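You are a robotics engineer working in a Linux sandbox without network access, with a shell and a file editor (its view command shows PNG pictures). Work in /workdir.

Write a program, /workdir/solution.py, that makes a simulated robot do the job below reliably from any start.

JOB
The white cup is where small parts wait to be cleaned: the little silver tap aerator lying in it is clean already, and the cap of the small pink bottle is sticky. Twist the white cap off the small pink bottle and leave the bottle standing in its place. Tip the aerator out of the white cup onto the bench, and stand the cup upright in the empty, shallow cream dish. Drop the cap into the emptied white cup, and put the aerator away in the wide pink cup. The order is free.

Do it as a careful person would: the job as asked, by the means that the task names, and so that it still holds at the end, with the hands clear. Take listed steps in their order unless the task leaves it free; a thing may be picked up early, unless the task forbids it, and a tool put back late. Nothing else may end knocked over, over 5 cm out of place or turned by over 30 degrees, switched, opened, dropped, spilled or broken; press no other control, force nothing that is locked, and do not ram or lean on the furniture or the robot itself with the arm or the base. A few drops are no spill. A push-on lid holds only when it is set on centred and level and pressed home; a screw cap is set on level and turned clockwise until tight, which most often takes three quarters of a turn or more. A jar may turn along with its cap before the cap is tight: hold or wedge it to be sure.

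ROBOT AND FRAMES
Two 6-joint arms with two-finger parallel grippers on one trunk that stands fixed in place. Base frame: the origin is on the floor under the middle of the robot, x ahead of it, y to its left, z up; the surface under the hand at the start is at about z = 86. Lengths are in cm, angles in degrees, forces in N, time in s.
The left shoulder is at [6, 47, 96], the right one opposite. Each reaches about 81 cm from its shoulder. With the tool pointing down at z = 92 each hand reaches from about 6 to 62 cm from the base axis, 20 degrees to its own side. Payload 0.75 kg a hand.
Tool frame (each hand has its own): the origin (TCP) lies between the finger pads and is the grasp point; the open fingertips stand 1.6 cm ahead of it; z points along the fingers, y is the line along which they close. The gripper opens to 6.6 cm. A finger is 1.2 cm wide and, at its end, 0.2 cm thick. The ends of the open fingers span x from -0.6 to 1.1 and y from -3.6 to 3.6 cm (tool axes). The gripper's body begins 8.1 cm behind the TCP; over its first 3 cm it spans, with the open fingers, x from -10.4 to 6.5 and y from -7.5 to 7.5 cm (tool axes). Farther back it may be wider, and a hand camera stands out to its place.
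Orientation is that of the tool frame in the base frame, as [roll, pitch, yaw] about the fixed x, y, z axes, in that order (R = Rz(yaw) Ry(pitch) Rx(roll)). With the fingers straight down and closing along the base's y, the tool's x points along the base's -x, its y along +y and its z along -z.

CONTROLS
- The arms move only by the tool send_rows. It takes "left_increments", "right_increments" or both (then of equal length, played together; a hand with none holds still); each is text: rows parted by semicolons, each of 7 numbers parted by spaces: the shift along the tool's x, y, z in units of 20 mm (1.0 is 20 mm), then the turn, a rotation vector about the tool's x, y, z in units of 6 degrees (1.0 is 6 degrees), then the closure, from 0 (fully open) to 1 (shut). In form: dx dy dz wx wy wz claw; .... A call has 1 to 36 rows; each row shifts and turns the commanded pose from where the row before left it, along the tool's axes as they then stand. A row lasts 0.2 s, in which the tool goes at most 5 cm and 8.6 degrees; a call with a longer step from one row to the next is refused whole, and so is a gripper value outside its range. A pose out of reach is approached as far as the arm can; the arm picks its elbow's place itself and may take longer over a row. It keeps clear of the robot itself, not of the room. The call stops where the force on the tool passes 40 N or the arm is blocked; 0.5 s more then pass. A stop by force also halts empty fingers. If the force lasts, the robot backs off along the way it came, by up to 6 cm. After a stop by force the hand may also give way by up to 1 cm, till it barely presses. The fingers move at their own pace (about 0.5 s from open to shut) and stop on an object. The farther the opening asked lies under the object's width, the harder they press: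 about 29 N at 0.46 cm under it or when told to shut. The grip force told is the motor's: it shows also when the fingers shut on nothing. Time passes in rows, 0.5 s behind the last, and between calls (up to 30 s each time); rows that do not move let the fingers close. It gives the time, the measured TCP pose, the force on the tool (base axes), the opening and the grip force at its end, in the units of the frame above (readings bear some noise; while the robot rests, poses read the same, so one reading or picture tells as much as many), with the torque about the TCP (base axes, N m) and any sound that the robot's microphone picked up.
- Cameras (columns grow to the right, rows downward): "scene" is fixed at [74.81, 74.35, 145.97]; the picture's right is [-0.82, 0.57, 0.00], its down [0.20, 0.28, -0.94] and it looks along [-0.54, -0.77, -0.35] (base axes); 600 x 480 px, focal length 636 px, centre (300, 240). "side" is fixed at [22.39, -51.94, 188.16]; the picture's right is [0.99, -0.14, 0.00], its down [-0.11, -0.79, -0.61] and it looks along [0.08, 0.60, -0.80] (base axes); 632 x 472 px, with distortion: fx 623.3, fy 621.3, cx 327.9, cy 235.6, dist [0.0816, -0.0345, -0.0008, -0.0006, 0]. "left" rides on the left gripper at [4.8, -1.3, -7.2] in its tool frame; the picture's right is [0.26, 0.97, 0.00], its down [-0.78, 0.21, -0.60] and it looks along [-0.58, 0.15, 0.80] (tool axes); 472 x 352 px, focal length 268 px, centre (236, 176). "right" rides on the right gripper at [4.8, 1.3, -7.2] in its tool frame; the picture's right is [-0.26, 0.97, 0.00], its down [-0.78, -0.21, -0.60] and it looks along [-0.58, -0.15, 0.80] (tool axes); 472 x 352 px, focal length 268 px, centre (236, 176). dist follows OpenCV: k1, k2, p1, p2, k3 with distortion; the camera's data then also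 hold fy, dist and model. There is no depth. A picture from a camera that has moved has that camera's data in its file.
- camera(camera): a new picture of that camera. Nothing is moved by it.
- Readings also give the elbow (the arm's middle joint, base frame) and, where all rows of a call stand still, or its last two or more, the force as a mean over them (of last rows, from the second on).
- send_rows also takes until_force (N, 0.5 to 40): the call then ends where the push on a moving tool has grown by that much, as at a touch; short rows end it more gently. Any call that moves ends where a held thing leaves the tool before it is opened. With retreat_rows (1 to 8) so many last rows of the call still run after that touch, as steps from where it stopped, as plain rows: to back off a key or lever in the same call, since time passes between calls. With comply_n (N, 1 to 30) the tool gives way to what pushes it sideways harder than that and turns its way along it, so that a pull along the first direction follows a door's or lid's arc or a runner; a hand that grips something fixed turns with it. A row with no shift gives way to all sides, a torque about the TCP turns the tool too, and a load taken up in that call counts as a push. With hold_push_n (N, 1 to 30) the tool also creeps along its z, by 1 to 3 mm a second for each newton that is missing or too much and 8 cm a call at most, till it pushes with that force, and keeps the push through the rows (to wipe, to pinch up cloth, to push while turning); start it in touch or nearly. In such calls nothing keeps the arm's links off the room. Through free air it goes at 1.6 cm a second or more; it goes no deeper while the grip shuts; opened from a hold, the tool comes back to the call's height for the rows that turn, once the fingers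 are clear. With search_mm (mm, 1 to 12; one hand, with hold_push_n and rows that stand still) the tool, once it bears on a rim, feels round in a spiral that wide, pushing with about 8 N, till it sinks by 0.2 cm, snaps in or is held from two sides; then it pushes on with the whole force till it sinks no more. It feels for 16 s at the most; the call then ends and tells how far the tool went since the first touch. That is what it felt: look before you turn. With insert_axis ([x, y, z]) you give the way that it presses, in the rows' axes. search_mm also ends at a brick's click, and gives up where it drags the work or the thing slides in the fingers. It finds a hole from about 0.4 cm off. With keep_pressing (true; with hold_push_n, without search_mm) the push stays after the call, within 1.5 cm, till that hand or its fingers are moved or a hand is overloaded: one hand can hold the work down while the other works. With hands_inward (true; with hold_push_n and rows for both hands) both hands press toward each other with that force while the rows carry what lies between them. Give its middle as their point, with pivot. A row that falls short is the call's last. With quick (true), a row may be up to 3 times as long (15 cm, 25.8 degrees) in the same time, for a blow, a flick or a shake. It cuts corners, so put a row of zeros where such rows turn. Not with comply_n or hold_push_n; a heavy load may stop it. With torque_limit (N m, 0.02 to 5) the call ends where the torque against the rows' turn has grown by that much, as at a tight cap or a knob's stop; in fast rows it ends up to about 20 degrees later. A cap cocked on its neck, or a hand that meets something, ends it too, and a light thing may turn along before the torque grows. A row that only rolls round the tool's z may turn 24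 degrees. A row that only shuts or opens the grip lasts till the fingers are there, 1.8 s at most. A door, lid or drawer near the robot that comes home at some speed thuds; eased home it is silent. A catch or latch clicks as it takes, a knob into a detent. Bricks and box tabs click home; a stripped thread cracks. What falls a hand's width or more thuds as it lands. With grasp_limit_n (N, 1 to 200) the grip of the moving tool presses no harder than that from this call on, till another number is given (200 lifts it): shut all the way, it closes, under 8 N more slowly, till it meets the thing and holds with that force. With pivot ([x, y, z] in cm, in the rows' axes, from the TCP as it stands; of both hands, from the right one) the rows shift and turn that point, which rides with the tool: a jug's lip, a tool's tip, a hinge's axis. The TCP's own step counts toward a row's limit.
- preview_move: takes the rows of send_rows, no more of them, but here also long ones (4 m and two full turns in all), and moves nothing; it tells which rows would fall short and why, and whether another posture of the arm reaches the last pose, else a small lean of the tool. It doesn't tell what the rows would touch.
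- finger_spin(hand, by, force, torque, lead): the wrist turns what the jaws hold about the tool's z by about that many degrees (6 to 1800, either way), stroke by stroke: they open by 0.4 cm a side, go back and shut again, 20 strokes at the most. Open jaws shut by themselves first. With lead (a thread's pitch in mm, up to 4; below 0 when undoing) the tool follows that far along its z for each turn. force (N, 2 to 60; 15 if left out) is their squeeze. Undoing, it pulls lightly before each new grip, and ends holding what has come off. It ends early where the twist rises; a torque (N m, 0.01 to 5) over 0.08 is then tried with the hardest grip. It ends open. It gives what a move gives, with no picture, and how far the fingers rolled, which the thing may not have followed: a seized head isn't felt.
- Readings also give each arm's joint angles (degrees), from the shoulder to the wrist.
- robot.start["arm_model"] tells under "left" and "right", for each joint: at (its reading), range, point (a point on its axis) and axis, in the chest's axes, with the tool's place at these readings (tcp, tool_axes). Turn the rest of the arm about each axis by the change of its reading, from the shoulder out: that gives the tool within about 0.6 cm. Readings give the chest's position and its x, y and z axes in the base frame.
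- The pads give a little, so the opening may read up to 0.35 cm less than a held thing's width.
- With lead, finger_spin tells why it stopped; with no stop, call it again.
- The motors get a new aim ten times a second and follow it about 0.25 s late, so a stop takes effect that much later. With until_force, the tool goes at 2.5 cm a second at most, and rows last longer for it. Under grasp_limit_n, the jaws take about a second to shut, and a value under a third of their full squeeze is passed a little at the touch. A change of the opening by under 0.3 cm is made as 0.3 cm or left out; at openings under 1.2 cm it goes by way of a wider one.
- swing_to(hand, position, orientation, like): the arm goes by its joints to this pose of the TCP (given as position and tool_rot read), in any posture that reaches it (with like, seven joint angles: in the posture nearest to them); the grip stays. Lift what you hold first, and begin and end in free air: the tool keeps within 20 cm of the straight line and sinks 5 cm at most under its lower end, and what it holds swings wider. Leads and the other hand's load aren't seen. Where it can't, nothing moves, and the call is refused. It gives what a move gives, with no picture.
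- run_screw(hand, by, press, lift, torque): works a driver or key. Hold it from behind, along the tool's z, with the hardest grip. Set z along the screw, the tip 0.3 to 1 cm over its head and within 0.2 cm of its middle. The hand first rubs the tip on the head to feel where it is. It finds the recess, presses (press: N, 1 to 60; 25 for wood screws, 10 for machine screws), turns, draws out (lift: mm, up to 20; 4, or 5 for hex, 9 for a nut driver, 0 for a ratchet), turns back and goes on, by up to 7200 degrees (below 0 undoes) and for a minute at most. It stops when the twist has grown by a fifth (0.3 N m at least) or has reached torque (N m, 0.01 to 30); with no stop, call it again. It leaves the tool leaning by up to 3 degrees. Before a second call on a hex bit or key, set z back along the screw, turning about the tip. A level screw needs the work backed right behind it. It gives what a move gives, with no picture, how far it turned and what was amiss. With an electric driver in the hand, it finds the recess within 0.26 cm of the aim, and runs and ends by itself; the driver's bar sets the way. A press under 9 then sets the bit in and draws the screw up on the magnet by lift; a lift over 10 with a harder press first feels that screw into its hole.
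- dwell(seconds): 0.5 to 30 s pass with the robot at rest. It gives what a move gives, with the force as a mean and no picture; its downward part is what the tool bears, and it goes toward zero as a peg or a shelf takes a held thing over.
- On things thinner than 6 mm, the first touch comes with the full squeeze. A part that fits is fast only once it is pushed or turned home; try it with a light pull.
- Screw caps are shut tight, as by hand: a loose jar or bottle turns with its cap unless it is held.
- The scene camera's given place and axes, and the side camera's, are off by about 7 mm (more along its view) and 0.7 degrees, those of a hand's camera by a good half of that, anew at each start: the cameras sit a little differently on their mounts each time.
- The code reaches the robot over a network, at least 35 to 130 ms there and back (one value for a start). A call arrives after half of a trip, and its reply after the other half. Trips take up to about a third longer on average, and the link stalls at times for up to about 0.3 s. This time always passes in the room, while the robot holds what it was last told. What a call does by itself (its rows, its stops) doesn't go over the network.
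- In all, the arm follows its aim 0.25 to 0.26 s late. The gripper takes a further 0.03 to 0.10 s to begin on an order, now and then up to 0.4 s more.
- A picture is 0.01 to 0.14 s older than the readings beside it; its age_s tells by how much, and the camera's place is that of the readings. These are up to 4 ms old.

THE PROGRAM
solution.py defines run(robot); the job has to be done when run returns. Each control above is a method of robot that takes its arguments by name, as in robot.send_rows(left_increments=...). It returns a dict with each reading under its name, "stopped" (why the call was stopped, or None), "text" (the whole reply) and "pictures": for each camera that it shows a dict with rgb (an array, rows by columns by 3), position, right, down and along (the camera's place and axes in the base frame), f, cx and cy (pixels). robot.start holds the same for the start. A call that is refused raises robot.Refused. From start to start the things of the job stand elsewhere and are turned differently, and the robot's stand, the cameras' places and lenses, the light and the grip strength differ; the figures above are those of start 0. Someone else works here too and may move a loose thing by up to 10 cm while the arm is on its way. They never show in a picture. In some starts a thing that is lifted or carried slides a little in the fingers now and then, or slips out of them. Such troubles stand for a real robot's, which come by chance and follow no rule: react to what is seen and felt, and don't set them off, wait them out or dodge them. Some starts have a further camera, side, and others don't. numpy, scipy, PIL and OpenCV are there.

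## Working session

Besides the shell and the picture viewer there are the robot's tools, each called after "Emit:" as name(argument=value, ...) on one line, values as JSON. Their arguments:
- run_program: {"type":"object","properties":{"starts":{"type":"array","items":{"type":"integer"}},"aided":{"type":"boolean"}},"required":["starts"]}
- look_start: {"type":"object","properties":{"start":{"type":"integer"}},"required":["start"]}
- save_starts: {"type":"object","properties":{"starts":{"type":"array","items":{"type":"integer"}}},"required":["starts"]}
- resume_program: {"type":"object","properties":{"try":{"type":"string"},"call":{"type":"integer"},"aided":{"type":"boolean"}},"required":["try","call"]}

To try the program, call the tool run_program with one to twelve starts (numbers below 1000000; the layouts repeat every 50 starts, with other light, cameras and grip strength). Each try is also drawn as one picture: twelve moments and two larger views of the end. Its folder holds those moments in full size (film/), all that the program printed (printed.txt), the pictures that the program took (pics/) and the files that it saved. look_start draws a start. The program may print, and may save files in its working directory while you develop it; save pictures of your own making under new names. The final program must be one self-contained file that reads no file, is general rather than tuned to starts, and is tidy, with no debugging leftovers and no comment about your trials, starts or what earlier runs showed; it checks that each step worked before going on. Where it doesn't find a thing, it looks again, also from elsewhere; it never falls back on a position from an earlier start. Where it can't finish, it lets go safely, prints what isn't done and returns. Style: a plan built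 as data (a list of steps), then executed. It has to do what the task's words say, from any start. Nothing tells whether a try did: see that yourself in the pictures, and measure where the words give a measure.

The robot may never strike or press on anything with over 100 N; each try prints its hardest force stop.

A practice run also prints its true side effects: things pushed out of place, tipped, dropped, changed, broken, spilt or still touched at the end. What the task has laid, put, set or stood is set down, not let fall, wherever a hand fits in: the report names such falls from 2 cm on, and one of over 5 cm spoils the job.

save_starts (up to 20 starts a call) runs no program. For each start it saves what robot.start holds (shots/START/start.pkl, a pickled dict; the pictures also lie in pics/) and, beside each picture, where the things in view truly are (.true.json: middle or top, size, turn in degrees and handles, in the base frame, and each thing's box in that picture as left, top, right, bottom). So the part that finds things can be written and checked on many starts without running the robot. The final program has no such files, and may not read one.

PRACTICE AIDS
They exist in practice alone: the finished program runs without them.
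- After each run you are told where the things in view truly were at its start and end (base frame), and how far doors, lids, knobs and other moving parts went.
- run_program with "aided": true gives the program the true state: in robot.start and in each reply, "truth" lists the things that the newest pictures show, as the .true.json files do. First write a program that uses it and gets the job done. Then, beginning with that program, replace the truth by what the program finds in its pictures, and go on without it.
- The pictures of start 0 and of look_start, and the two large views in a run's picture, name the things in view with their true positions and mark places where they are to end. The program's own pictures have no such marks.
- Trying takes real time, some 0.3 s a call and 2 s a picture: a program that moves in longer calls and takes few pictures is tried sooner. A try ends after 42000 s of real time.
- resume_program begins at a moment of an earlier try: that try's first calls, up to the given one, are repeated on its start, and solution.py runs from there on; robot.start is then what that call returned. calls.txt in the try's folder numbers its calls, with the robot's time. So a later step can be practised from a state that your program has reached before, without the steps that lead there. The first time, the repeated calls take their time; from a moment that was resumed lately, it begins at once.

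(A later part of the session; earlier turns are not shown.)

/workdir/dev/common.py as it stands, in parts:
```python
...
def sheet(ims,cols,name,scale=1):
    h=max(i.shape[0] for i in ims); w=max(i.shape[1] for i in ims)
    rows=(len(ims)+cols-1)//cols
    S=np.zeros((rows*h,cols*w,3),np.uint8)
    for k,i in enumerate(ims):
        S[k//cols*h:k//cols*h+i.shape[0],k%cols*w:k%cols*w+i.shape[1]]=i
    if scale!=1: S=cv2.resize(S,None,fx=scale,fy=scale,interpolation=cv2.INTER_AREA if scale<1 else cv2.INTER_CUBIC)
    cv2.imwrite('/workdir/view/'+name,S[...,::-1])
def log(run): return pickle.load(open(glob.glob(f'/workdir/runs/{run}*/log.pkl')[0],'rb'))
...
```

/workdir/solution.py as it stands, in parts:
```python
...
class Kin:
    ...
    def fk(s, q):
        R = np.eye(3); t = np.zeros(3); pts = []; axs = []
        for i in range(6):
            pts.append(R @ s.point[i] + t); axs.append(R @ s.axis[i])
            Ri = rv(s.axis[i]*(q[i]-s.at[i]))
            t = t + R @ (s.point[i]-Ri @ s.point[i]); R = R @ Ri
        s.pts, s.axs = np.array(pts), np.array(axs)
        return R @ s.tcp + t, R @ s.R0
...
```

```bash
mkdir -p /workdir/dev/src; cd /workdir/dev
cat > src/a_head.py <<'E'
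"""Uncap the pink bottle, empty the white cup, and put cap, cup and aerator where they belong.

The robot first photographs the bench with both hands.  The bench's veining ties the pictures
together, which calibrates the arms and shows where things stand and where there is room.  Then
the steps of PLAN are worked through; each looks before it acts and is checked afterwards.

Units are cm, degrees, N and s; places are in the base frame.
"""
import itertools
from collections import namedtuple

import cv2
import numpy as np
from scipy import ndimage, sparse
from scipy.optimize import least_squares
from scipy.spatial.transform import Rotation

BENCH = 86.0
UP = np.array([0.0, 0.0, 1.0])
OPEN = 6.6


class Trouble(Exception):
    """Something did not go as intended; the step may be tried again."""


# ----------------------------------------------------------------------------- geometry

Pose = namedtuple("Pose", "p R")


def rot(vector):
    """Rotation matrices from rotation vectors."""
    vector = np.array(vector, float)
    flat = Rotation.from_rotvec(vector.reshape(-1, 3), degrees=True).as_matrix()
    return flat.reshape(vector.shape + (3,))


def rotvec(matrix):
    flat = Rotation.from_matrix(np.reshape(matrix, (-1, 3, 3))).as_rotvec(degrees=True)
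    return flat.reshape(np.shape(matrix)[:-1])


def spin(axis, angle):
    """Rotation matrices about the x, y or z axis (0, 1, 2)."""
    c, s = np.cos(np.radians(angle)), np.sin(np.radians(angle))
    i, j = (axis + 1) % 3, (axis + 2) % 3
    R = np.zeros(np.shape(angle) + (3, 3))
    R[..., axis, axis], R[..., i, i], R[..., j, j], R[..., i, j], R[..., j, i] = 1, c, c, -s, s
    return R


def inverse(R):
    return np.swapaxes(R, -1, -2)


def norm(v):
    return np.linalg.norm(v, axis=-1)


def unit(v):
    return v / (norm(v)[..., None] + 1e-12)


def bearing(v):
    return np.degrees(np.arctan2(v[..., 1], v[..., 0]))


def wrapped(angle):
    return (angle + 180) % 360 - 180


def facing(heading, dip, roll=0):
    """Tool axes: fingers along a heading and dipping below the level, camera underneath."""
    return spin(2, heading) @ spin(1, 90 + np.asarray(dip)) @ spin(2, roll)


def raised(pose, height):
    return Pose(pose.p + UP * height, pose.R)


def moved(pose, offset):
    """The pose shifted along its own axes."""
    return Pose(pose.p + pose.R @ np.array(offset, float), pose.R)


def carried(pose, points):
    """Points given in the pose's axes, in the base frame; poses may be stacked."""
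    return pose.p[..., None, :] + points @ inverse(pose.R)


def line(poses, step=1.0, turn=3.0):
    """Closely spaced poses along the straight legs between the given ones."""
    places, axes = [poses[0].p[None]], [poses[0].R[None]]
    for a, b in zip(poses, poses[1:]):
        w = rotvec(a.R.T @ b.R)
        count = int(max(norm(b.p - a.p) / step, norm(w) / turn)) + 1
        t = np.linspace(0, 1, count + 1)[1:, None]
        places.append(a.p + t * (b.p - a.p))
        axes.append(a.R @ rot(t * w))
    return Pose(np.concatenate(places), np.concatenate(axes))


def lattice(*axes):
    """Every combination of the given values, one to a row."""
    return np.stack(np.meshgrid(*axes, indexing="ij"), -1).reshape(-1, len(axes)).astype(float)


def sample(image, uv):
    """Bilinear look-up at pixel coordinates of any shape."""
    flat = uv.reshape(-1, 2).astype(np.float32) - 0.5
    padded = np.pad(flat, ((0, -len(flat) % 1024), (0, 0))).reshape(-1, 1024, 2)
    values = cv2.remap(image, padded, None, cv2.INTER_LINEAR, borderMode=cv2.BORDER_REPLICATE)
    return values.reshape((-1,) + image.shape[2:])[:len(flat)].reshape(uv.shape[:-1] + image.shape[2:])


E
cat > src/b_arm.py <<'E'
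# ----------------------------------------------------------------------------- the arms

JOINTS = [0, 1, 3, 4, 5, 6]                                   # of the seven that are read
FRICTION = np.array([0.09, 0.50, 0.33, 0.17, 0.20, 0.12])     # degrees that a joint trails by
FRICTION_PER_NM = np.array([0, 0.09, 0, 0, 0, 0])
SAG_PER_NM = np.array([0, 0.16, 0.12, 0.2, 0.2, 0])


class Arm:
    """Kinematics and motion of one arm.  Poses are true ones: calibration is applied inside."""

    def __init__(self, robot, name):
        self.robot, self.name, self.reading = robot, name, robot.start
        model = robot.start["arm_model"][name]
        chest = np.array(robot.start["chest position"], float)
        point, at = np.array(model["point"])[JOINTS] + chest, np.array(model["at"])[JOINTS]
        upper, fore = point[2] - point[1], point[4] - point[2]
        self.shoulder = point[1]
        self.lengths = norm(np.array([upper, fore, np.array(model["tcp"]) + chest - point[4]]))
        self.sense = np.sign(model["axis"][0][2])
        self.rise = bearing(np.array([upper, fore])[:, ::2]) + [at[1], at[1] + at[2]]
        self.limits = np.array(model["range"])[JOINTS].T
        self.error = np.zeros(9)          # six joint offsets and the shift of the arm's foot
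        self.mount = None                 # the camera's pose in the tool frame
        self.home = self.q
        self.gap = OPEN
        self.restart()

    # --- kinematics

    def chain(self, q):
        """Nominal elbow, wrist and tool pose at joint angles q (may be stacked)."""
        waist = spin(2, self.sense * q[..., 0])
        upper = waist @ spin(1, q[..., 1] - self.rise[0])
        fore = waist @ spin(1, q[..., 1] + q[..., 2] - self.rise[1])
        R = (fore @ spin(0, self.sense * q[..., 3]) @ spin(1, q[..., 4] + 90)
             @ spin(2, self.sense * q[..., 5]))
        elbow = self.shoulder + self.lengths[0] * upper[..., 0]
        wrist = elbow + self.lengths[1] * fore[..., 0]
        return elbow, wrist, Pose(wrist + self.lengths[2] * R[..., 2], R)

    def forward(self, q, error=None):
        """The true tool pose at the joint readings q."""
        error = self.error if error is None else error
        pose = self.chain(q + error[:6])[2]
        return Pose(pose.p + error[6:], pose.R)

    def solve(self, pose, flipped):
        """Joint readings that give the true poses, with the wrist bent up (flipped) or down."""
        upper, fore, hand = self.lengths
        d = pose.p - self.error[6:] - hand * pose.R[..., 2] - self.shoulder
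        far = np.clip(norm(d), 1, upper + fore)
        flat = np.hypot(d[..., 0], d[..., 1])
        e1 = np.arctan2(d[..., 2], flat) + np.arccos(
            np.clip((upper ** 2 + far ** 2 - fore ** 2) / (2 * upper * far), -1, 1))
        e2 = np.degrees(np.arctan2(d[..., 2] - upper * np.sin(e1), flat - upper * np.cos(e1)))
        M = inverse(spin(2, bearing(d)) @ spin(1, -e2)) @ pose.R @ spin(1, -90)
        s = -1 if flipped else 1
        q1 = self.rise[0] - np.degrees(e1)
        q = [self.sense * bearing(d), q1, self.rise[1] - e2 - q1,
             self.sense * np.degrees(np.arctan2(s * M[..., 1, 0], -s * M[..., 2, 0])),
             s * np.degrees(np.arccos(np.clip(M[..., 0, 0], -1, 1))),
             self.sense * np.degrees(np.arctan2(s * M[..., 0, 1], s * M[..., 0, 2]))]
        return np.stack(q, -1) - self.error[:6]

    def ease(self, q):
        """Degrees by which a posture stays off the joint limits and a stretched or folded arm."""
        bend = q[..., 2] + self.rise[0] - self.rise[1]
        inside = np.minimum(q - self.limits[0], self.limits[1] - q).min(-1)
        return np.minimum(inside - 3, np.minimum(bend - 16, 148 - bend))

    def follow(self, poses, flipped):
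        """The joint path through closely spaced poses, or None if the arm can't take it."""
        path = self.solve(poses, flipped)
        smooth = len(path) < 2 or np.abs(np.diff(path, axis=0)).max() < 14
        return path if smooth and self.ease(path).min() > 0 else None

    def load(self, q):
        """Rough torque of gravity about each joint."""
        elbow, wrist, tool = self.chain(q)
        across = spin(2, self.sense * q[..., 0])[..., 1]
        along = unit(wrist - elbow)
        bend_axis = (tool.R @ spin(2, -self.sense * q[..., 5]))[..., 1]
        weights = [(0.5 * (self.shoulder + elbow), 0.078), (0.6 * elbow + 0.4 * wrist, 0.098),
                   (wrist + 8 * tool.R[..., 2], 0.078)]

        def about(point, axis, first):
            return sum((np.cross(c - point, -w * UP) * axis).sum(-1) for c, w in weights[first:])

        none = np.zeros(q.shape[:-1])
        return np.stack([none, about(self.shoulder, across, 0), about(elbow, across, 1),
                         about(wrist, self.sense * along, 2), about(wrist, bend_axis, 2), none], -1)

    # --- readings

    @property
    def q(self):
        return np.array(self.reading[self.name + "_joint angles"], float)[JOINTS]

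    @property
    def flipped(self):
        return self.q[4] + self.error[4] < 0

    @property
    def read_pose(self):
        angles = self.reading[self.name + "_tool_rot"]
        return Pose(np.array(self.reading[self.name + "_position"], float),
                    Rotation.from_euler("xyz", angles, degrees=True).as_matrix())

    @property
    def rounding(self):
        """What the position reading knows beyond the coarser joint readings."""
        return self.read_pose.p - self.chain(self.q)[2].p

    @property
    def pose(self):
        pose = self.forward(self.q)
        return Pose(pose.p + self.rounding, pose.R)

    @property
    def width(self):
        return self.reading[self.name + "_finger_gap"]

    # --- motion

    def restart(self):
        """Take up the command from the readings, as after a stop."""
        self.command = self.read_pose
        self.aim = self.q
        self.way = np.zeros(6)
        self.trim = np.zeros(6)

    def rest(self, seconds=0.5):
        self.reading = self.robot.dwell(seconds=seconds)

    def row(self, start, end):
        numbers = [*(start.R.T @ (end.p - start.p) / 2), *(rotvec(start.R.T @ end.R) / 6),
                   1 - self.gap / OPEN]
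        return " ".join("%.4f" % n for n in numbers)

    def commands(self, path):
        """Poses to command for a joint path, leading each joint by its friction and sag."""
        ways = []
        for step in np.diff(np.vstack([self.aim, path]), axis=0):
            self.way = np.clip(self.way + step / 0.12, -1, 1)
            ways.append(self.way)
        self.aim = path[-1]
        load = self.load(path)
        lead = np.array(ways) * (FRICTION + FRICTION_PER_NM * np.abs(load)) - SAG_PER_NM * load
        return self.chain(path + lead + self.trim)[2]

    def play(self, path, speed=12.0, **options):
        """Run through a joint path at the given tool speed; tell why it stopped early, if it did."""
        path = np.vstack([self.aim, path])
        tool = self.chain(path)[2]
        turn = norm(rotvec(inverse(tool.R[:-1]) @ tool.R[1:]))
        effort = np.max([norm(np.diff(tool.p, axis=0)) / (0.2 * speed), turn / min(6, speed),
                         np.abs(np.diff(path, axis=0)).max(1) / 7], 0)
        clock = np.concatenate([[0], np.cumsum(effort + 1e-6)])
        ticks = np.linspace(0, clock[-1], int(clock[-1]) + 2)[1:]
        poses = self.commands(np.stack([np.interp(ticks, clock, q) for q in path.T], -1))
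        poses = line([self.command] + [Pose(*pose) for pose in zip(*poses)], 4.5, 8.2)
        poses = [Pose(*pose) for pose in zip(*poses)]
        rows = [self.row(a, b) for a, b in zip(poses, poses[1:])]
        for part in np.array_split(rows, (len(rows) + 35) // 36):
            self.reading = self.robot.send_rows(**{self.name + "_increments": "; ".join(part)}, **options)
            if self.reading["stopped"]:
                self.restart()
                return self.reading["stopped"]
        self.command = poses[-1]
        return None

    def run(self, path, speed=12.0):
        stopped = self.play(path, speed)
        if stopped:
            raise Trouble(f"the {self.name} arm was stopped: {stopped}")
        if norm(self.forward(self.aim).p - self.pose.p) > 2.5:
            self.restart()
            raise Trouble(f"the {self.name} arm did not get where it was sent")

    def settle(self, within=0.12):
        """Work off what is left between the tool and its aim."""
        goal = self.aim
        for _ in range(5):
            if norm(self.forward(goal).p - self.pose.p) < within:
                break
            miss = np.clip(goal - self.q, -1, 1)
            self.trim = np.clip(self.trim + 0.8 * miss, -1.5, 1.5)
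            self.aim = goal - miss * (np.abs(miss) > 0.15)
            self.run(goal[None])

    def set_gap(self, gap, **options):
        """Open or shut the fingers where the hand is; returns the opening that they came to."""
        self.gap = gap
        row = self.row(self.command, self.command)
        self.reading = self.robot.send_rows(**{self.name + "_increments": row}, **options)
        if self.reading["stopped"]:
            self.restart()
        return self.width


E
cat > src/c_view.py <<'E'
# ----------------------------------------------------------------------------- pictures

AREA = ((16.0, 76.0), (-64.0, 56.0))       # the stretch of bench that the robot concerns itself with

# Corners of a finger's outline as its hand's camera sees it: tool x, y beyond half the gap, z.
FINGER_OUTLINE = np.array([[1.36, 1.17, -0.83], [0.90, 0.05, 1.60],
                           [-0.09, 0.01, 1.49], [-1.38, 0.36, -2.11]])


def camera_pose(picture):
    axes = np.stack([picture["right"], picture["down"], picture["along"]], 1)
    return Pose(np.array(picture["position"], float), rot(rotvec(axes)))


class View:
    """A picture with the pose of the camera that took it."""

    def __init__(self, picture, pose, arm=None):
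        self.rgb, self.pose, self.arm = picture["rgb"], pose, arm
        self.focal = float(picture["f"])
        self.centre = np.array([picture["cx"], picture["cy"]], float)
        self.size = np.array(self.rgb.shape[1::-1])
        if picture.get("dist") is not None:
            given = np.array([[self.focal, 0, self.centre[0]],
                              [0, picture.get("fy", self.focal), self.centre[1]], [0, 0, 1]])
            square = given.copy()
            square[1, 1] = self.focal
            self.rgb = cv2.undistort(self.rgb, given, np.array(picture["dist"]), None, square)
        if arm:
            self.q, self.rounding, self.width = arm.q, arm.rounding, arm.width

    def project(self, points):
        """Pixel coordinates of points, and whether they fall inside the picture."""
        c = (points - self.pose.p) @ self.pose.R
        uv = self.centre + self.focal * c[..., :2] / np.maximum(c[..., 2:], 0.3)
        return uv, (c[..., 2] > 0.3) & (uv > 2).all(-1) & (uv < self.size - 2).all(-1)

    def rays(self, uv):
        """Directions, in the camera's axes, through pixel coordinates."""
        return np.concatenate([(uv - self.centre) / self.focal, np.ones(uv.shape[:-1] + (1,))], -1)


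def fit_mount(arm, pictures):
    """The hand camera's true pose in the tool frame, from the outline of the open fingers."""
    tool, camera = arm.read_pose, camera_pose(pictures[-1])
    given = Pose(tool.R.T @ (camera.p - tool.p), tool.R.T @ camera.R)
    view = View(pictures[-1], given)
    light = np.sqrt(np.max([p["rgb"].mean(-1) for p in pictures], 0)).astype(np.float32)
    spots = np.concatenate([np.linspace(0, 0.95, 14), np.linspace(1.2, 1.8, 5), np.linspace(2.05, 2.99, 18)])

    def outline(x):
        view.pose = Pose(given.p + x[:3], rot(x[3:]) @ given.R)
        pixels, normals = [], []
        for side in (1, -1):
            corners = (FINGER_OUTLINE + [0, arm.width / 2, 0]) * [1, side, 1]
            uv, ahead = (view.project(np.stack([np.interp(s, range(4), c) for c in corners.T], -1))[0]
                         for s in (spots, spots + 0.005))
            pixels.append(uv)
            normals.append(side * unit(ahead - uv)[:, ::-1] * [-1, 1])
        return np.concatenate(pixels), np.concatenate(normals)

    def contrast(x):
        uv, normal = outline(x)
        return np.clip(sample(light, uv + 3 * normal) - sample(light, uv - 3 * normal), -2, 4).sum()

    across = np.arange(-1.1, 1.11, 0.12)
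    x = max(lattice(across, across, np.arange(-1, 1.1, 0.33), [0], [0], [0]), key=contrast)
    for reach in (8, 5, 3):
        uv, normal = outline(x)
        steps = np.arange(-reach, reach + 0.01, 0.25)
        profile = sample(light, uv[:, None] + normal[:, None] * steps[:, None])
        slope = ndimage.gaussian_filter1d(profile, 3, axis=1, order=1)
        edge, clear = uv + normal * steps[slope.argmax(1), None], slope.max(1) > 0.2

        def misfit(x):
            return np.concatenate([((outline(x)[0] - edge) * normal).sum(1) * clear, x[:3], 1.5 * x[3:]])

        x = least_squares(misfit, x, loss="soft_l1", f_scale=0.5, diff_step=1e-4).x
    return Pose(given.p + x[:3], rot(x[3:]) @ given.R)


E
cat > src/d_calib.py <<'E'
# ----------------------------------------------------------------------------- calibration

ARM_SPREAD = np.array([1.2, 0.6, 1.0, 3.0, 1.5, 3.0, 0.6, 0.4, 0.3])    # of Arm.error
PLAY = np.array([0.05, 0.05, 0.05, 0.15, 0.15, 0.15])    # of a hand camera about its arm's model
FIXED_SPREAD = np.array([1.0, 1.0, 1.0, 0.7, 0.7, 0.7])  # of a fixed camera about its given pose

Marks = namedtuple("Marks", "places rays looks")


def bench_marks(view):
    """Distinct spots of the bench's veining in a view: where they lie and what they look like."""
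    xs, ys = (np.arange(low, high, 0.1, dtype=np.float32) for low, high in AREA)
    points = np.stack(np.broadcast_arrays(xs[:, None], ys, np.float32(BENCH)), -1)
    uv, seen = view.project(points)
    seen &= unit(view.pose.p - points)[..., 2] > 0.25
    top = cv2.GaussianBlur(sample(view.rgb, uv).astype(np.float32), (0, 0), 1) + 4
    seen &= top.mean(-1) > 50
    if seen.sum() < 2000:
        return None
    tint = np.log(top[..., ::2] / top[..., 1:2])
    plain = (seen & (norm(tint - np.median(tint[seen], 0)) < 0.25)).astype(np.float32)
    light = np.log(top[..., 1] + top[..., 2])
    mean = cv2.GaussianBlur(light * plain, (0, 0), 5) / (cv2.GaussianBlur(plain, (0, 0), 5) + 1e-6)
    veins = np.clip(128 + 900 * (light - mean) * plain, 0, 255).astype(np.uint8)
    corners = cv2.goodFeaturesToTrack(veins, 600, 0.01, 5, blockSize=7,
                                      mask=cv2.erode(plain.astype(np.uint8), np.ones((9, 9))))
    if corners is None or len(corners) < 15:
        return None
    keys, looks = cv2.SIFT_create().compute(veins, [cv2.KeyPoint(float(u), float(v), 6, 0)
                                                    for u, v in corners[:, 0]])
    column, row = np.array([key.pt for key in keys]).round().astype(int).T
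    return Marks(points[row, column, :2], view.rays(uv[row, column]), looks)


def shared_marks(a, b, slack):
    """Index pairs of the marks that two views share."""
    unlike = (a.looks ** 2).sum(1)[:, None] + (b.looks ** 2).sum(1) - 2 * a.looks @ b.looks.T
    unlike[norm(a.places[:, None] - b.places) > slack] = np.inf
    i, j = np.arange(len(unlike)), unlike.argmin(1)
    mutual = (unlike.argmin(0)[j] == i) & (unlike[i, j] < 300 ** 2)
    i, j = i[mutual], j[mutual]
    if len(i) < 14:
        return None
    agree = cv2.findHomography(a.places[i], b.places[j], cv2.RANSAC, 0.2)[1]
    if agree is None or agree.sum() < 14:
        return None
    keep = np.flatnonzero(agree)
    keep = keep[::1 + len(keep) // 40]
    return i[keep], j[keep]


def difference(a, b):
    return np.concatenate([a.p - b.p, rotvec(a.R @ inverse(b.R))], -1)


def nudged(pose, change):
    return Pose(pose.p + change[..., :3], rot(change[..., 3:]) @ pose.R)


def on_bench(pose, rays):
    """Where rays meet the bench, and how far along them that is."""
    d = (pose.R @ rays[..., None])[..., 0]
    depth = (BENCH - pose.p[..., 2]) / d[..., 2]
    return pose.p[..., :2] + d[..., :2] * depth[..., None], depth


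class Calibration:
    """Finds the cameras' true poses and the arms' errors from the marks that pictures share."""

    def __init__(self, arms):
        self.arms = arms
        self.views, self.links = [], []

    @staticmethod
    def expected(view, error=None):
        """Where a view's camera should be, going by the robot's own account."""
        if not view.arm:
            return view.given
        tool, mount = view.arm.forward(view.q, error), view.arm.mount
        return Pose(tool.p + view.rounding + tool.R @ mount.p, tool.R @ mount.R)

    def add(self, view, partners, slack):
        """Tie a view to earlier ones; tells whether any shared enough marks with it."""
        view.marks = bench_marks(view)
        links = []
        for other in partners if view.marks else []:
            pairs = other.marks and shared_marks(view.marks, other.marks, slack)
            if pairs:
                ends = np.tile([len(self.views), self.views.index(other)], (len(pairs[0]), 1))
                links.append((ends, np.stack([view.marks.rays[pairs[0]], other.marks.rays[pairs[1]]], 1)))
        self.views.append(view)
        self.links += links
        return bool(links)

    def solve(self, tolerances):
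        """Gauss-Newton rounds, each ignoring links that are off by much more than so many pixels."""
        ends, rays = (np.concatenate(part) for part in zip(*self.links))
        count = 6 * len(self.views)
        focal = np.array([view.focal for view in self.views])[ends]
        for tolerance in tolerances:
            poses = Pose(*map(np.array, zip(*(view.pose for view in self.views))))

            def hits(change):
                pose = nudged(poses, change)
                return on_bench(Pose(pose.p[ends], pose.R[ends]), rays)

            spots, depth = hits(np.zeros(6))
            scale = 1 / norm(depth / focal)
            miss = (spots[:, 0] - spots[:, 1]) * scale[:, None]
            weight = 0.7 / np.sqrt(1 + (norm(miss) / tolerance) ** 2)
            slopes = []
            for change in 1e-4 * np.eye(6):
                there, deep = hits(change)
                shrink = (miss[:, None] * (depth * (deep - depth) * (scale[:, None] / focal) ** 2)[..., None])
                slopes.append(((there - spots) * scale[:, None, None] * [[1], [-1]] - shrink) / 1e-4)
            slopes = np.stack(slopes, -1) * weight[:, None, None, None]
            rows, columns = np.broadcast_arrays(np.arange(2 * len(ends)).reshape(-1, 1, 2, 1),
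                                                6 * ends[:, :, None, None] + np.arange(6))
            J = sparse.csr_matrix((slopes.ravel(), (rows.ravel(), columns.ravel())),
                                  (2 * len(ends), count + 9 * len(self.arms)))
            A, b = self.priors()
            step = -np.linalg.solve((J.T @ J).toarray() + A.T @ A,
                                    J.T @ (miss * weight[:, None]).ravel() + A.T @ b)
            for view, change in zip(self.views, step[:count].reshape(-1, 6)):
                view.pose = nudged(view.pose, change)
            for arm, change in zip(self.arms, step[count:].reshape(-1, 9)):
                arm.error = arm.error + change
        good = norm(miss) < 1.5
        self.spots = spots[good, 0]
        self.support = np.bincount(ends[good].ravel(), minlength=len(self.views))

    def priors(self):
        """Linearised ties of each view to its expected pose, and of the arms' errors to zero."""
        count = 6 * len(self.views)
        A = np.eye(count + 9 * len(self.arms))
        b, spread = [], []
        for k, view in enumerate(self.views):
            expected = self.expected(view)
            b.append(difference(view.pose, expected))
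            spread.append(PLAY if view.arm else FIXED_SPREAD)
            if view.arm:
                first = count + 9 * self.arms.index(view.arm)
                for i, change in enumerate(1e-3 * np.eye(9)):
                    A[6 * k:6 * k + 6, first + i] = difference(
                        expected, self.expected(view, view.arm.error + change)) / 1e-3
        spread = np.concatenate(spread + [ARM_SPREAD] * len(self.arms))
        return A / spread[:, None], np.concatenate(b + [arm.error for arm in self.arms]) / spread


E
cat > wrap.py <<'E'


# ---- development wrapper
import pickle as _pk, sys as _sys, time as _time, traceback as _tb
np.set_printoptions(precision=2, suppress=True, linewidth=200)
class _Proxy:
    def __init__(s, robot):
        s._r = robot; s.start = robot.start; s.Refused = robot.Refused; s.calls = []
    def __getattr__(s, name):
        f = getattr(s._r, name)
        def call(**kw):
            r = f(**kw)
            s.calls.append((name, kw, {k: v for k, v in r.items()}))
            return r
        return call
class _Tee:
    def __init__(s, proxy): s.f = open('out.txt', 'w'); s.p = proxy; s.new = True
    def write(s, t):
        if s.new and t.strip(): s.f.write('[%d] ' % len(s.p.calls))
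        s.f.write(t); s.f.flush(); s.new = t.endswith('\n')
    def flush(s): pass
_inner = run
def run(robot):
    p = _Proxy(robot); old = _sys.stdout; _sys.stdout = _Tee(p); t0 = _time.time()
    try:
        _inner(p)
    except Exception:
        print(_tb.format_exc()); old.write(_tb.format_exc()[-600:])
    finally:
        print('real', round(_time.time()-t0), 'cpu', round(_time.process_time()))
        _sys.stdout = old
        _pk.dump((robot.start, p.calls), open('calls.pkl', 'wb'))
        old.write(''.join(l[:160] for l in open('out.txt').readlines()[-3:]))
E
cat > build.sh <<'E'
#!/bin/bash
# build.sh [experiment.py]: dev build with logging wrapper; build.sh final: the clean program
cd /workdir/dev
cat src/*.py > sol.py
if [ "$1" = final ]; then cp sol.py ../solution.py; else cat sol.py $@ wrap.py > ../solution.py; fi
python3 -m py_compile ../solution.py && rm -rf ../__pycache__
E
chmod +x build.sh
cat > e4.py <<'E'
SURVEY = [(22, 27, 114, 5, 88), (40, 24, 115, 10, 85), (30, 9, 115, 65, 88), (44, 36, 117, 85, 80), (22, 8, 116, -15, 78), (24, 36, 113, 85, 65), (36, 30, 114, 40, 42)]
def run(robot):
    arms = [Arm(robot, 'left'), Arm(robot, 'right')]
    cal = Calibration(arms); views = []
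    for name in ('scene', 'side'):
        if name in robot.start['pictures']:
            p = robot.start['pictures'][name]; v = View(p, camera_pose(p)); v.given = v.pose; views.append(v)
    for arm in arms:
        pics = [robot.start['pictures'][arm.name]]; views.append(View(pics[0], None, arm))
        s = np.sign(arm.shoulder[1])
        for x, y, z, h, d in SURVEY:
            q = arm.solve(Pose(np.array([x, s*y, z]), facing(-s*h, d)), False)
            arm.run(np.linspace(arm.aim, q, 20), 18)
            arm.rest()
            print(arm.name, q, arm.q-q, arm.pose.p-arm.forward(q).p, arm.ease(q))
            pics.append(robot.camera(camera=arm.name)['pictures'][arm.name]); views.append(View(pics[-1], None, arm))
        arm.mount = fit_mount(arm, pics)
        arm.run(np.linspace(arm.aim, arm.home, 20), 18)
    for v in views:
        v.pose = cal.expected(v); print(cal.add(v, list(cal.views), 6), end=' ')
    cal.solve([20, 10, 5, 3, 2, 1, 1, 1])
    print(cal.support); print([a.error for a in arms], np.percentile(cal.spots[:, 0], [0, .5, 1]))
E
./build.sh e4.py; python3 -c "
from common import *; from sol import *
class Rb: start=load(0)[0]
for h in ('left','right'):
    a=Arm(Rb,h); print(a.chain(a.q)[2].p-a.read_pose.p, rotvec(a.chain(a.q)[2].R.T@a.read_pose.R), a.solve(a.read_pose,False)-a.q, a.ease(a.q), a.load(a.q))
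    q=np.array([40,10,70,30,-50,80.]); print(a.solve(a.forward(q),True), a.load(q)); 
    import lib0; k=lib0.Kin(Rb.start,h); print(k.fk(q)[0]-a.forward(q).p, rotvec(k.fk(q)[1].T@a.forward(q).R))
    print(fit_mount(a,[Rb.start['pictures'][h]]))
print(facing(30,40,10)-lib0.tool(30,40,10))
F,ms=pickle.load(open('finger.pkl','rb')); print(ms[0,'left']-[0,0,0,.32,0,-.39],ms[0,'right']-[0,0,0,.32,0,-.39])
"
```

```text
[-0.03268855  0.02107483 -0.01303566] [-0.00403615 -0.10602218 -0.06778483] [ 0.05346812  0.00040802 -0.0270564  -0.00424562 -0.0792718   0.11983451] 14.099999999999994 [ 0.00000000e+00  2.40534404e+00  3.32972154e+00  9.77157782e-04
 -4.42495910e-03  0.00000000e+00]
[ 40.  10.  70.  30. -50.  80.] [0.         6.16554662 3.78553192 0.23537941 0.25913793 0.        ]
[ 0.    0.01 -0.01] [0.   0.04 0.04]
Pose(p=array([ 4.5 , -1.34, -6.98]), R=array([[ 0.26, -0.78, -0.57],
       [ 0.97,  0.21,  0.16],
       [-0.  , -0.59,  0.8 ]]))
[-0.04  0.02  0.02] [-0.01  0.01  0.03] [-0.06  0.06 -0.    0.01 -0.05 -0.03] 14.099999999999994 [ 0.    2.41  3.33 -0.   -0.    0.  ]
[ 40.  10.  70.  30. -50.  80.] [0.   6.17 3.79 0.24 0.26 0.  ]
[ 0.01 -0.01 -0.01] [-0.    0.04 -0.04]
Pose(p=array([ 5.4 ,  1.45, -7.9 ]), R=array([[-0.25, -0.78, -0.58],
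       [ 0.97, -0.2 , -0.15],
       [-0.  , -0.6 ,  0.8 ]]))
[[-0.  0.  0.]
 [-0. -0.  0.]
 [ 0.  0. -0.]]
[-0.04  0.12 -0.22 -0.34 -0.07  0.37] [-0.11 -0.02 -0.34  0.56  0.18 -0.64]
```

```bash
cd /workdir/dev; sed -i 's/, diff_step=1e-4//' src/c_view.py; ./build.sh e4.py
```

```text
(no output)
```

Emit:
run_program(starts=[0,8,7], aided=true)

```text
start 0: the program ran to its end; ended at 66 s after 44 calls; force stops 0; side effects: none; picture: runs/005_start0/film.png
truly, at the start (base frame, cm): mini rose water bottle middle [35.0, 0.0, 90.0], turned -90.0 degrees; rinsing cup middle [25.5, -11.0, 89.5], turned -115.0 degrees; care bench front strip top [33.0, 12.0, 86.0], turned -90.0 degrees; trinket dish middle [50.9, -10.9, 86.8], turned 81.0 degrees; mini rose water bottle cap middle [35.0, 0.0, 93.7], turned -90.0 degrees; tap aerator middle [25.5, -11.0, 87.1], turned -115.0 degrees; mixing cup middle [33.1, 10.9, 89.0], turned 147.0 degrees; battery tester spring contact middle [30.1, -47.6, 89.0], slid to -0.0 (shut 0.0, open 0.3); battery tester test button middle [34.8, -53.0, 88.2], slid to -0.0 (shut 0.0, open 0.2); battery tester middle [33.2, -50.0, 87.8], turned -90.0 degrees; tablet crusher lever middle [53.0, -32.6, 94.8], turned to -70.0 degrees (shut -70.0, open 8.0); calcium tablet middle [51.0, -48.8, 86.7], turned -90.0 degrees; calcium tablet middle [51.0, -52.0, 86.7], turned -90.0 degrees; tablet dish middle [51.0, -52.0, 86.6], turned -90.0 degrees; calcium tablet middle [51.0, -55.2, 86.7], turned -90.0 degrees; saline pod middle [53.2, 46.3, 86.9], turned -3.0 degrees
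truly, at the end (base frame, cm): mini rose water bottle middle [35.0, 0.0, 90.0], turned -90.0 degrees; rinsing cup middle [25.5, -11.0, 89.5], turned -115.0 degrees; care bench front strip top [33.0, 12.0, 86.0], turned -90.0 degrees; trinket dish middle [50.9, -10.9, 86.8], turned 81.0 degrees; mini rose water bottle cap middle [35.0, 0.0, 93.7], turned -90.0 degrees; tap aerator middle [25.5, -11.0, 87.1], turned -115.0 degrees; mixing cup middle [33.1, 10.9, 89.0], turned 147.0 degrees; battery tester spring contact middle [30.1, -47.6, 89.0], slid to -0.0 (shut 0.0, open 0.3); battery tester test button middle [34.8, -53.0, 88.2], slid to -0.0 (shut 0.0, open 0.2); battery tester middle [33.2, -50.0, 87.8], turned -90.0 degrees; tablet crusher lever middle [53.0, -32.6, 94.8], turned to -70.0 degrees (shut -70.0, open 8.0); calcium tablet middle [51.0, -48.8, 86.7], turned -90.0 degrees; calcium tablet middle [51.0, -52.0, 86.7], turned -90.0 degrees; tablet dish middle [51.0, -52.0, 86.6], turned -90.0 degrees; calcium tablet middle [51.0, -55.2, 86.7], turned -90.0 degrees; saline pod middle [53.2, 46.3, 86.9], turned -3.0 degrees
truly, parts that move: battery tester spring contact slides from 0 (shut) to 3 (open) mm: -0 at the start, -0 to -0 on the way, -0 at the end; battery tester test button slides from 0 (shut) to 2 (open) mm: -0 at the start, -0 to -0 on the way, -0 at the end; tablet crusher lever turns from -70 (shut) to 8 (open) degrees: -70 at the start, -70 to -70 on the way, -70 at the end; electric toothbrush button slides from 0 (shut) to 2 (open) mm: -0 at the start, -0 to -0 on the way, -0 at the end
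[44] False True True True True True True True True True True True True True True True True True [298 446 125 221 270 388 271 288 233  49 154 226 230 327 269 297[44] [array([ 0.68,  0.14, -0.34, -2.31,  1.42, -2.03,  0.3 , -0.19, -0.03]), array([ 1.13,  0.27, -0.01, -3.26, -1.64, -4.73, -0.42,  0.08,  0.05])] [20.17 21.[44] real 117 cpu 7

start 8: the program ran to its end; ended at 65 s after 44 calls; force stops 0; side effects: none; picture: runs/005_start8/film.png
truly, at the start (base frame, cm): mini rose water bottle middle [40.0, -10.0, 90.0], turned -90.0 degrees; rinsing cup middle [33.6, -31.2, 89.5], turned -142.0 degrees; care bench front strip top [38.0, 2.0, 86.0], turned -90.0 degrees; trinket dish middle [53.1, -22.9, 86.8], turned -168.0 degrees; mini rose water bottle cap middle [40.0, -10.0, 93.7], turned -90.0 degrees; tap aerator middle [33.6, -31.2, 87.1], turned -142.0 degrees; mixing cup middle [44.8, 0.0, 89.0], turned 175.0 degrees; battery tester spring contact middle [35.1, -57.6, 89.0], slid to -0.0 (shut 0.0, open 0.3); battery tester middle [38.2, -60.0, 87.8], turned -90.0 degrees; battery tester test button middle [39.8, -63.0, 88.2], slid to -0.0 (shut 0.0, open 0.2); tablet crusher lever middle [58.0, -42.6, 94.8], turned to -70.0 degrees (shut -70.0, open 8.0); saline pod middle [58.2, 43.5, 86.9], turned -4.0 degrees; tablet crusher middle [58.0, -46.0, 87.6], turned 0.0 degrees; saline pod middle [58.2, 39.9, 86.9], turned -1.0 degrees; calcium tablet middle [56.0, -58.8, 86.7], turned -90.0 degrees; saline pod middle [58.2, 36.3, 86.9], turned -3.0 degrees
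truly, at the end (base frame, cm): mini rose water bottle middle [40.0, -10.0, 90.0], turned -90.0 degrees; rinsing cup middle [33.6, -31.2, 89.5], turned -142.0 degrees; care bench front strip top [38.0, 2.0, 86.0], turned -90.0 degrees; trinket dish middle [53.1, -22.9, 86.8], turned -168.0 degrees; mini rose water bottle cap middle [40.0, -10.0, 93.7], turned -90.0 degrees; tap aerator middle [33.6, -31.2, 87.1], turned -142.0 degrees; mixing cup middle [44.8, 0.0, 89.0], turned 175.0 degrees; battery tester spring contact middle [35.1, -57.6, 89.0], slid to -0.0 (shut 0.0, open 0.3); battery tester middle [38.2, -60.0, 87.8], turned -90.0 degrees; battery tester test button middle [39.8, -63.0, 88.2], slid to -0.0 (shut 0.0, open 0.2); tablet crusher lever middle [58.0, -42.6, 94.8], turned to -70.0 degrees (shut -70.0, open 8.0); saline pod middle [58.2, 43.5, 86.9], turned -4.0 degrees; tablet crusher middle [58.0, -46.0, 87.6], turned 0.0 degrees; saline pod middle [58.2, 39.9, 86.9], turned -1.0 degrees; calcium tablet middle [56.0, -58.8, 86.7], turned -90.0 degrees; saline pod middle [58.2, 36.3, 86.9], turned -3.0 degrees
truly, parts that move: battery tester spring contact slides from 0 (shut) to 3 (open) mm: -0 at the start, -0 to -0 on the way, -0 at the end; battery tester test button slides from 0 (shut) to 2 (open) mm: -0 at the start, -0 to -0 on the way, -0 at the end; tablet crusher lever turns from -70 (shut) to 8 (open) degrees: -70 at the start, -70 to -70 on the way, -70 at the end; electric toothbrush button slides from 0 (shut) to 2 (open) mm: -0 at the start, -0 to -0 on the way, -0 at the end
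[44] False True False True True True True True True True True True True True True True True True [277 360 200 261 239 410 301 243 275 114 149 300 265 396 266 25[44] [array([ 0.05, -0.29,  0.78, -0.5 , -0.19,  1.16,  0.1 , -0.02,  0.1 ]), array([ 0.19, -0.12, -0.15,  0.01, -1.27,  0.43, -0.31, -0.05, -0.08])] [24.02 25.[44] real 117 cpu 7

start 7: the program ran to its end; ended at 70 s after 44 calls; force stops 0; side effects: none; picture: runs/005_start7/film.png
truly, at the start (base frame, cm): mini rose water bottle middle [40.0, -5.0, 90.0], turned -90.0 degrees; rinsing cup middle [46.3, -14.1, 89.5], turned 173.0 degrees; care bench front strip top [38.0, 7.0, 86.0], turned -90.0 degrees; trinket dish middle [60.2, -16.0, 86.8], turned -19.0 degrees; mini rose water bottle cap middle [40.0, -5.0, 93.7], turned -90.0 degrees; tap aerator middle [46.3, -14.1, 87.1], turned 173.0 degrees; mixing cup middle [39.8, 24.8, 89.0], turned 60.0 degrees; battery tester spring contact middle [35.1, -52.6, 89.0], slid to -0.0 (shut 0.0, open 0.3); battery tester middle [38.2, -55.0, 87.8], turned -90.0 degrees; battery tester test button middle [39.8, -58.0, 88.2], slid to -0.0 (shut 0.0, open 0.2); tablet crusher lever middle [58.0, -37.6, 94.8], turned to -70.0 degrees (shut -70.0, open 8.0); calcium tablet middle [56.0, -53.8, 86.7], turned -90.0 degrees; saline pod middle [58.2, 44.9, 86.9], turned -1.0 degrees; saline pod middle [58.2, 48.5, 86.9], turned -4.0 degrees; calcium tablet middle [56.0, -57.0, 86.7], turned -90.0 degrees; saline pod middle [58.2, 41.3, 86.9], turned -3.0 degrees
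truly, at the end (base frame, cm): mini rose water bottle middle [40.0, -5.0, 90.0], turned -90.0 degrees; rinsing cup middle [46.3, -14.1, 89.5], turned 173.0 degrees; care bench front strip top [38.0, 7.0, 86.0], turned -90.0 degrees; trinket dish middle [60.2, -16.0, 86.8], turned -19.0 degrees; mini rose water bottle cap middle [40.0, -5.0, 93.7], turned -90.0 degrees; tap aerator middle [46.3, -14.1, 87.1], turned 173.0 degrees; mixing cup middle [39.8, 24.8, 89.0], turned 60.0 degrees; battery tester spring contact middle [35.1, -52.6, 89.0], slid to -0.0 (shut 0.0, open 0.3); battery tester middle [38.2, -55.0, 87.8], turned -90.0 degrees; battery tester test button middle [39.8, -58.0, 88.2], slid to -0.0 (shut 0.0, open 0.2); tablet crusher lever middle [58.0, -37.6, 94.8], turned to -70.0 degrees (shut -70.0, open 8.0); calcium tablet middle [56.0, -53.8, 86.7], turned -90.0 degrees; saline pod middle [58.2, 48.5, 86.9], turned -4.0 degrees; saline pod middle [58.2, 44.9, 86.9], turned -1.0 degrees; calcium tablet middle [56.0, -57.0, 86.7], turned -90.0 degrees; saline pod middle [58.2, 41.3, 86.9], turned -3.0 degrees
truly, parts that move: battery tester spring contact slides from 0 (shut) to 3 (open) mm: -0 at the start, -0 to -0 on the way, -0 at the end; battery tester test button slides from 0 (shut) to 2 (open) mm: -0 at the start, -0 to -0 on the way, -0 at the end; tablet crusher lever turns from -70 (shut) to 8 (open) degrees: -70 at the start, -70 to -70 on the way, -70 at the end; electric toothbrush button slides from 0 (shut) to 2 (open) mm: -0 at the start, -0 to -0 on the way, -0 at the end
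[44] False True False True True True True True True True True True True True True True True True [254 328  55 231 268 433 266 196 255  27 175 235 338 393 329 31[44] [array([-1.32, -0.03, -0.15,  3.6 ,  0.92,  2.89, -0.1 ,  0.33,  0.05]), array([ 0.15, -0.04,  0.05,  0.08,  0.39, -1.45,  0.1 , -0.04, -0.02])] [19.47 25.[44] real 115 cpu 7
```

```bash
cd /workdir/dev; cat ../runs/005_start0/out.txt;  tail -n 4 ../runs/005_start8/out.txt; cat >> common.py <<'E'
def calls(run): return pickle.load(open(sorted(glob.glob(f'/workdir/runs/{run}/calls.pkl'))[-1],'rb'))
def pics(run):
    return [(i+1,kw['camera'],r['pictures'][kw['camera']]) for i,(n,kw,r) in enumerate(calls(run)[1]) if n=='camera']
E
python3 -c "
from common import *
sheet([p['rgb'] for i,c,p in pics('005_start7')],5,'a.png',.8)"
```

```text
[2] left [ 52.47 -18.5   93.79  -1.51 103.34  47.1 ] [ 0.33 -0.   -0.39 -0.39  0.06  0.3 ] [ 0.07 -0.08  0.18] 19.66240111137941
[5] left [ 35.1   10.61  58.91  -2.2  105.93  24.41] [ 0.1  -0.21 -0.51 -0.3   0.37  0.19] [-0.06  0.07  0.45] 17.069290388857297
[8] left [ 57.6   24.25  37.83   0.29 115.92  -7.27] [ 0.3  -0.35  0.47 -0.49 -0.32 -0.03] [-0.08  0.02  0.06] 7.0761982888596435
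[11] left [ 11.32   9.89  56.26  10.26 110.7  -69.79] [ 0.08 -0.29 -0.26 -0.26  0.1   0.09] [-0.1   0.02  0.33] 12.30220742456946
[14] left [ 73.33  17.39  47.62 -13.16 114.06  82.85] [ 0.37  0.61 -1.02 -0.84  0.54 -0.15] [ 0.02 -0.14  0.11] 8.93925131084842
[17] left [  8.53 -33.79 110.59  24.42  96.35 -72.25] [ 0.37 -0.01 -0.49 -0.32 -0.25  0.45] [ 0.15 -0.06  0.29] 26.653370571490143
[20] left [ 21.81 -29.95 115.38  17.78  49.42 -24.18] [ 0.19  0.15 -0.68 -0.58  0.58  0.08] [ 0.06 -0.03  0.27] 43.83142841953557
[24] right [ 52.47 -18.52  93.81  -1.51 103.36  47.1 ] [ 0.73  0.02 -0.31 -0.69  0.14  0.6 ] [-0.05  0.08  0.15] 19.640137231002356
[27] right [ 35.1   10.59  58.93  -2.2  105.94  24.41] [ 0.3   0.01 -0.53 -0.5   0.36  0.29] [-0.01  0.04  0.26] 17.055367777805557
[30] right [ 57.6   24.24  37.85   0.29 115.93  -7.27] [ 0.3   0.36 -1.15 -0.79  0.77  0.17] [-0.02  0.02  0.22] 7.06654173326703
[33] right [ 11.31   9.88  56.28  10.26 110.71 -69.78] [ 0.49 -0.08 -0.68 -0.16  0.19  0.48] [-0.1   0.3   0.39] 12.288189165740931
[36] right [ 73.33  17.37  47.64 -13.16 114.07  82.85] [ 0.37  0.13 -0.44 -0.54  0.33 -0.15] [-0.07 -0.    0.15] 8.926953992020046
[39] right [  8.52 -33.81 110.6   24.42  96.38 -72.25] [ 0.28 -0.29 -0.1  -0.22 -0.38  0.25] [0.03 0.02 0.14] 26.624775458887214
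[42] right [ 21.81 -29.99 115.41  17.78  49.45 -24.18] [ 0.49 -0.41 -0.41 -1.08  0.35  0.58] [-0.15 -0.07  0.41] 43.8262340619697
[44] False True True True True True True True True True True True True True True True True True [298 446 125 221 270 388 271 288 233  49 154 226 230 327 269 297 255  59]
[44] [array([ 0.68,  0.14, -0.34, -2.31,  1.42, -2.03,  0.3 , -0.19, -0.03]), array([ 1.13,  0.27, -0.01, -3.26, -1.64, -4.73, -0.42,  0.08,  0.05])] [20.17 21.38 22.41]
[44] real 117 cpu 7
[42] right [ 21.83 -30.01 115.36  17.75  49.49 -24.13] [ 0.07 -0.09 -0.36 -0.75  0.31  0.13] [ 0.02 -0.12  0.28] 43.863746075025375
[44] False True False True True True True True True True True True True True True True True True [277 360 200 261 239 410 301 243 275 114 149 300 265 396 266 258 243 107]
[44] [array([ 0.05, -0.29,  0.78, -0.5 , -0.19,  1.16,  0.1 , -0.02,  0.1 ]), array([ 0.19, -0.12, -0.15,  0.01, -1.27,  0.43, -0.31, -0.05, -0.08])] [24.02 25.79 26.74]
[44] real 117 cpu 7
```

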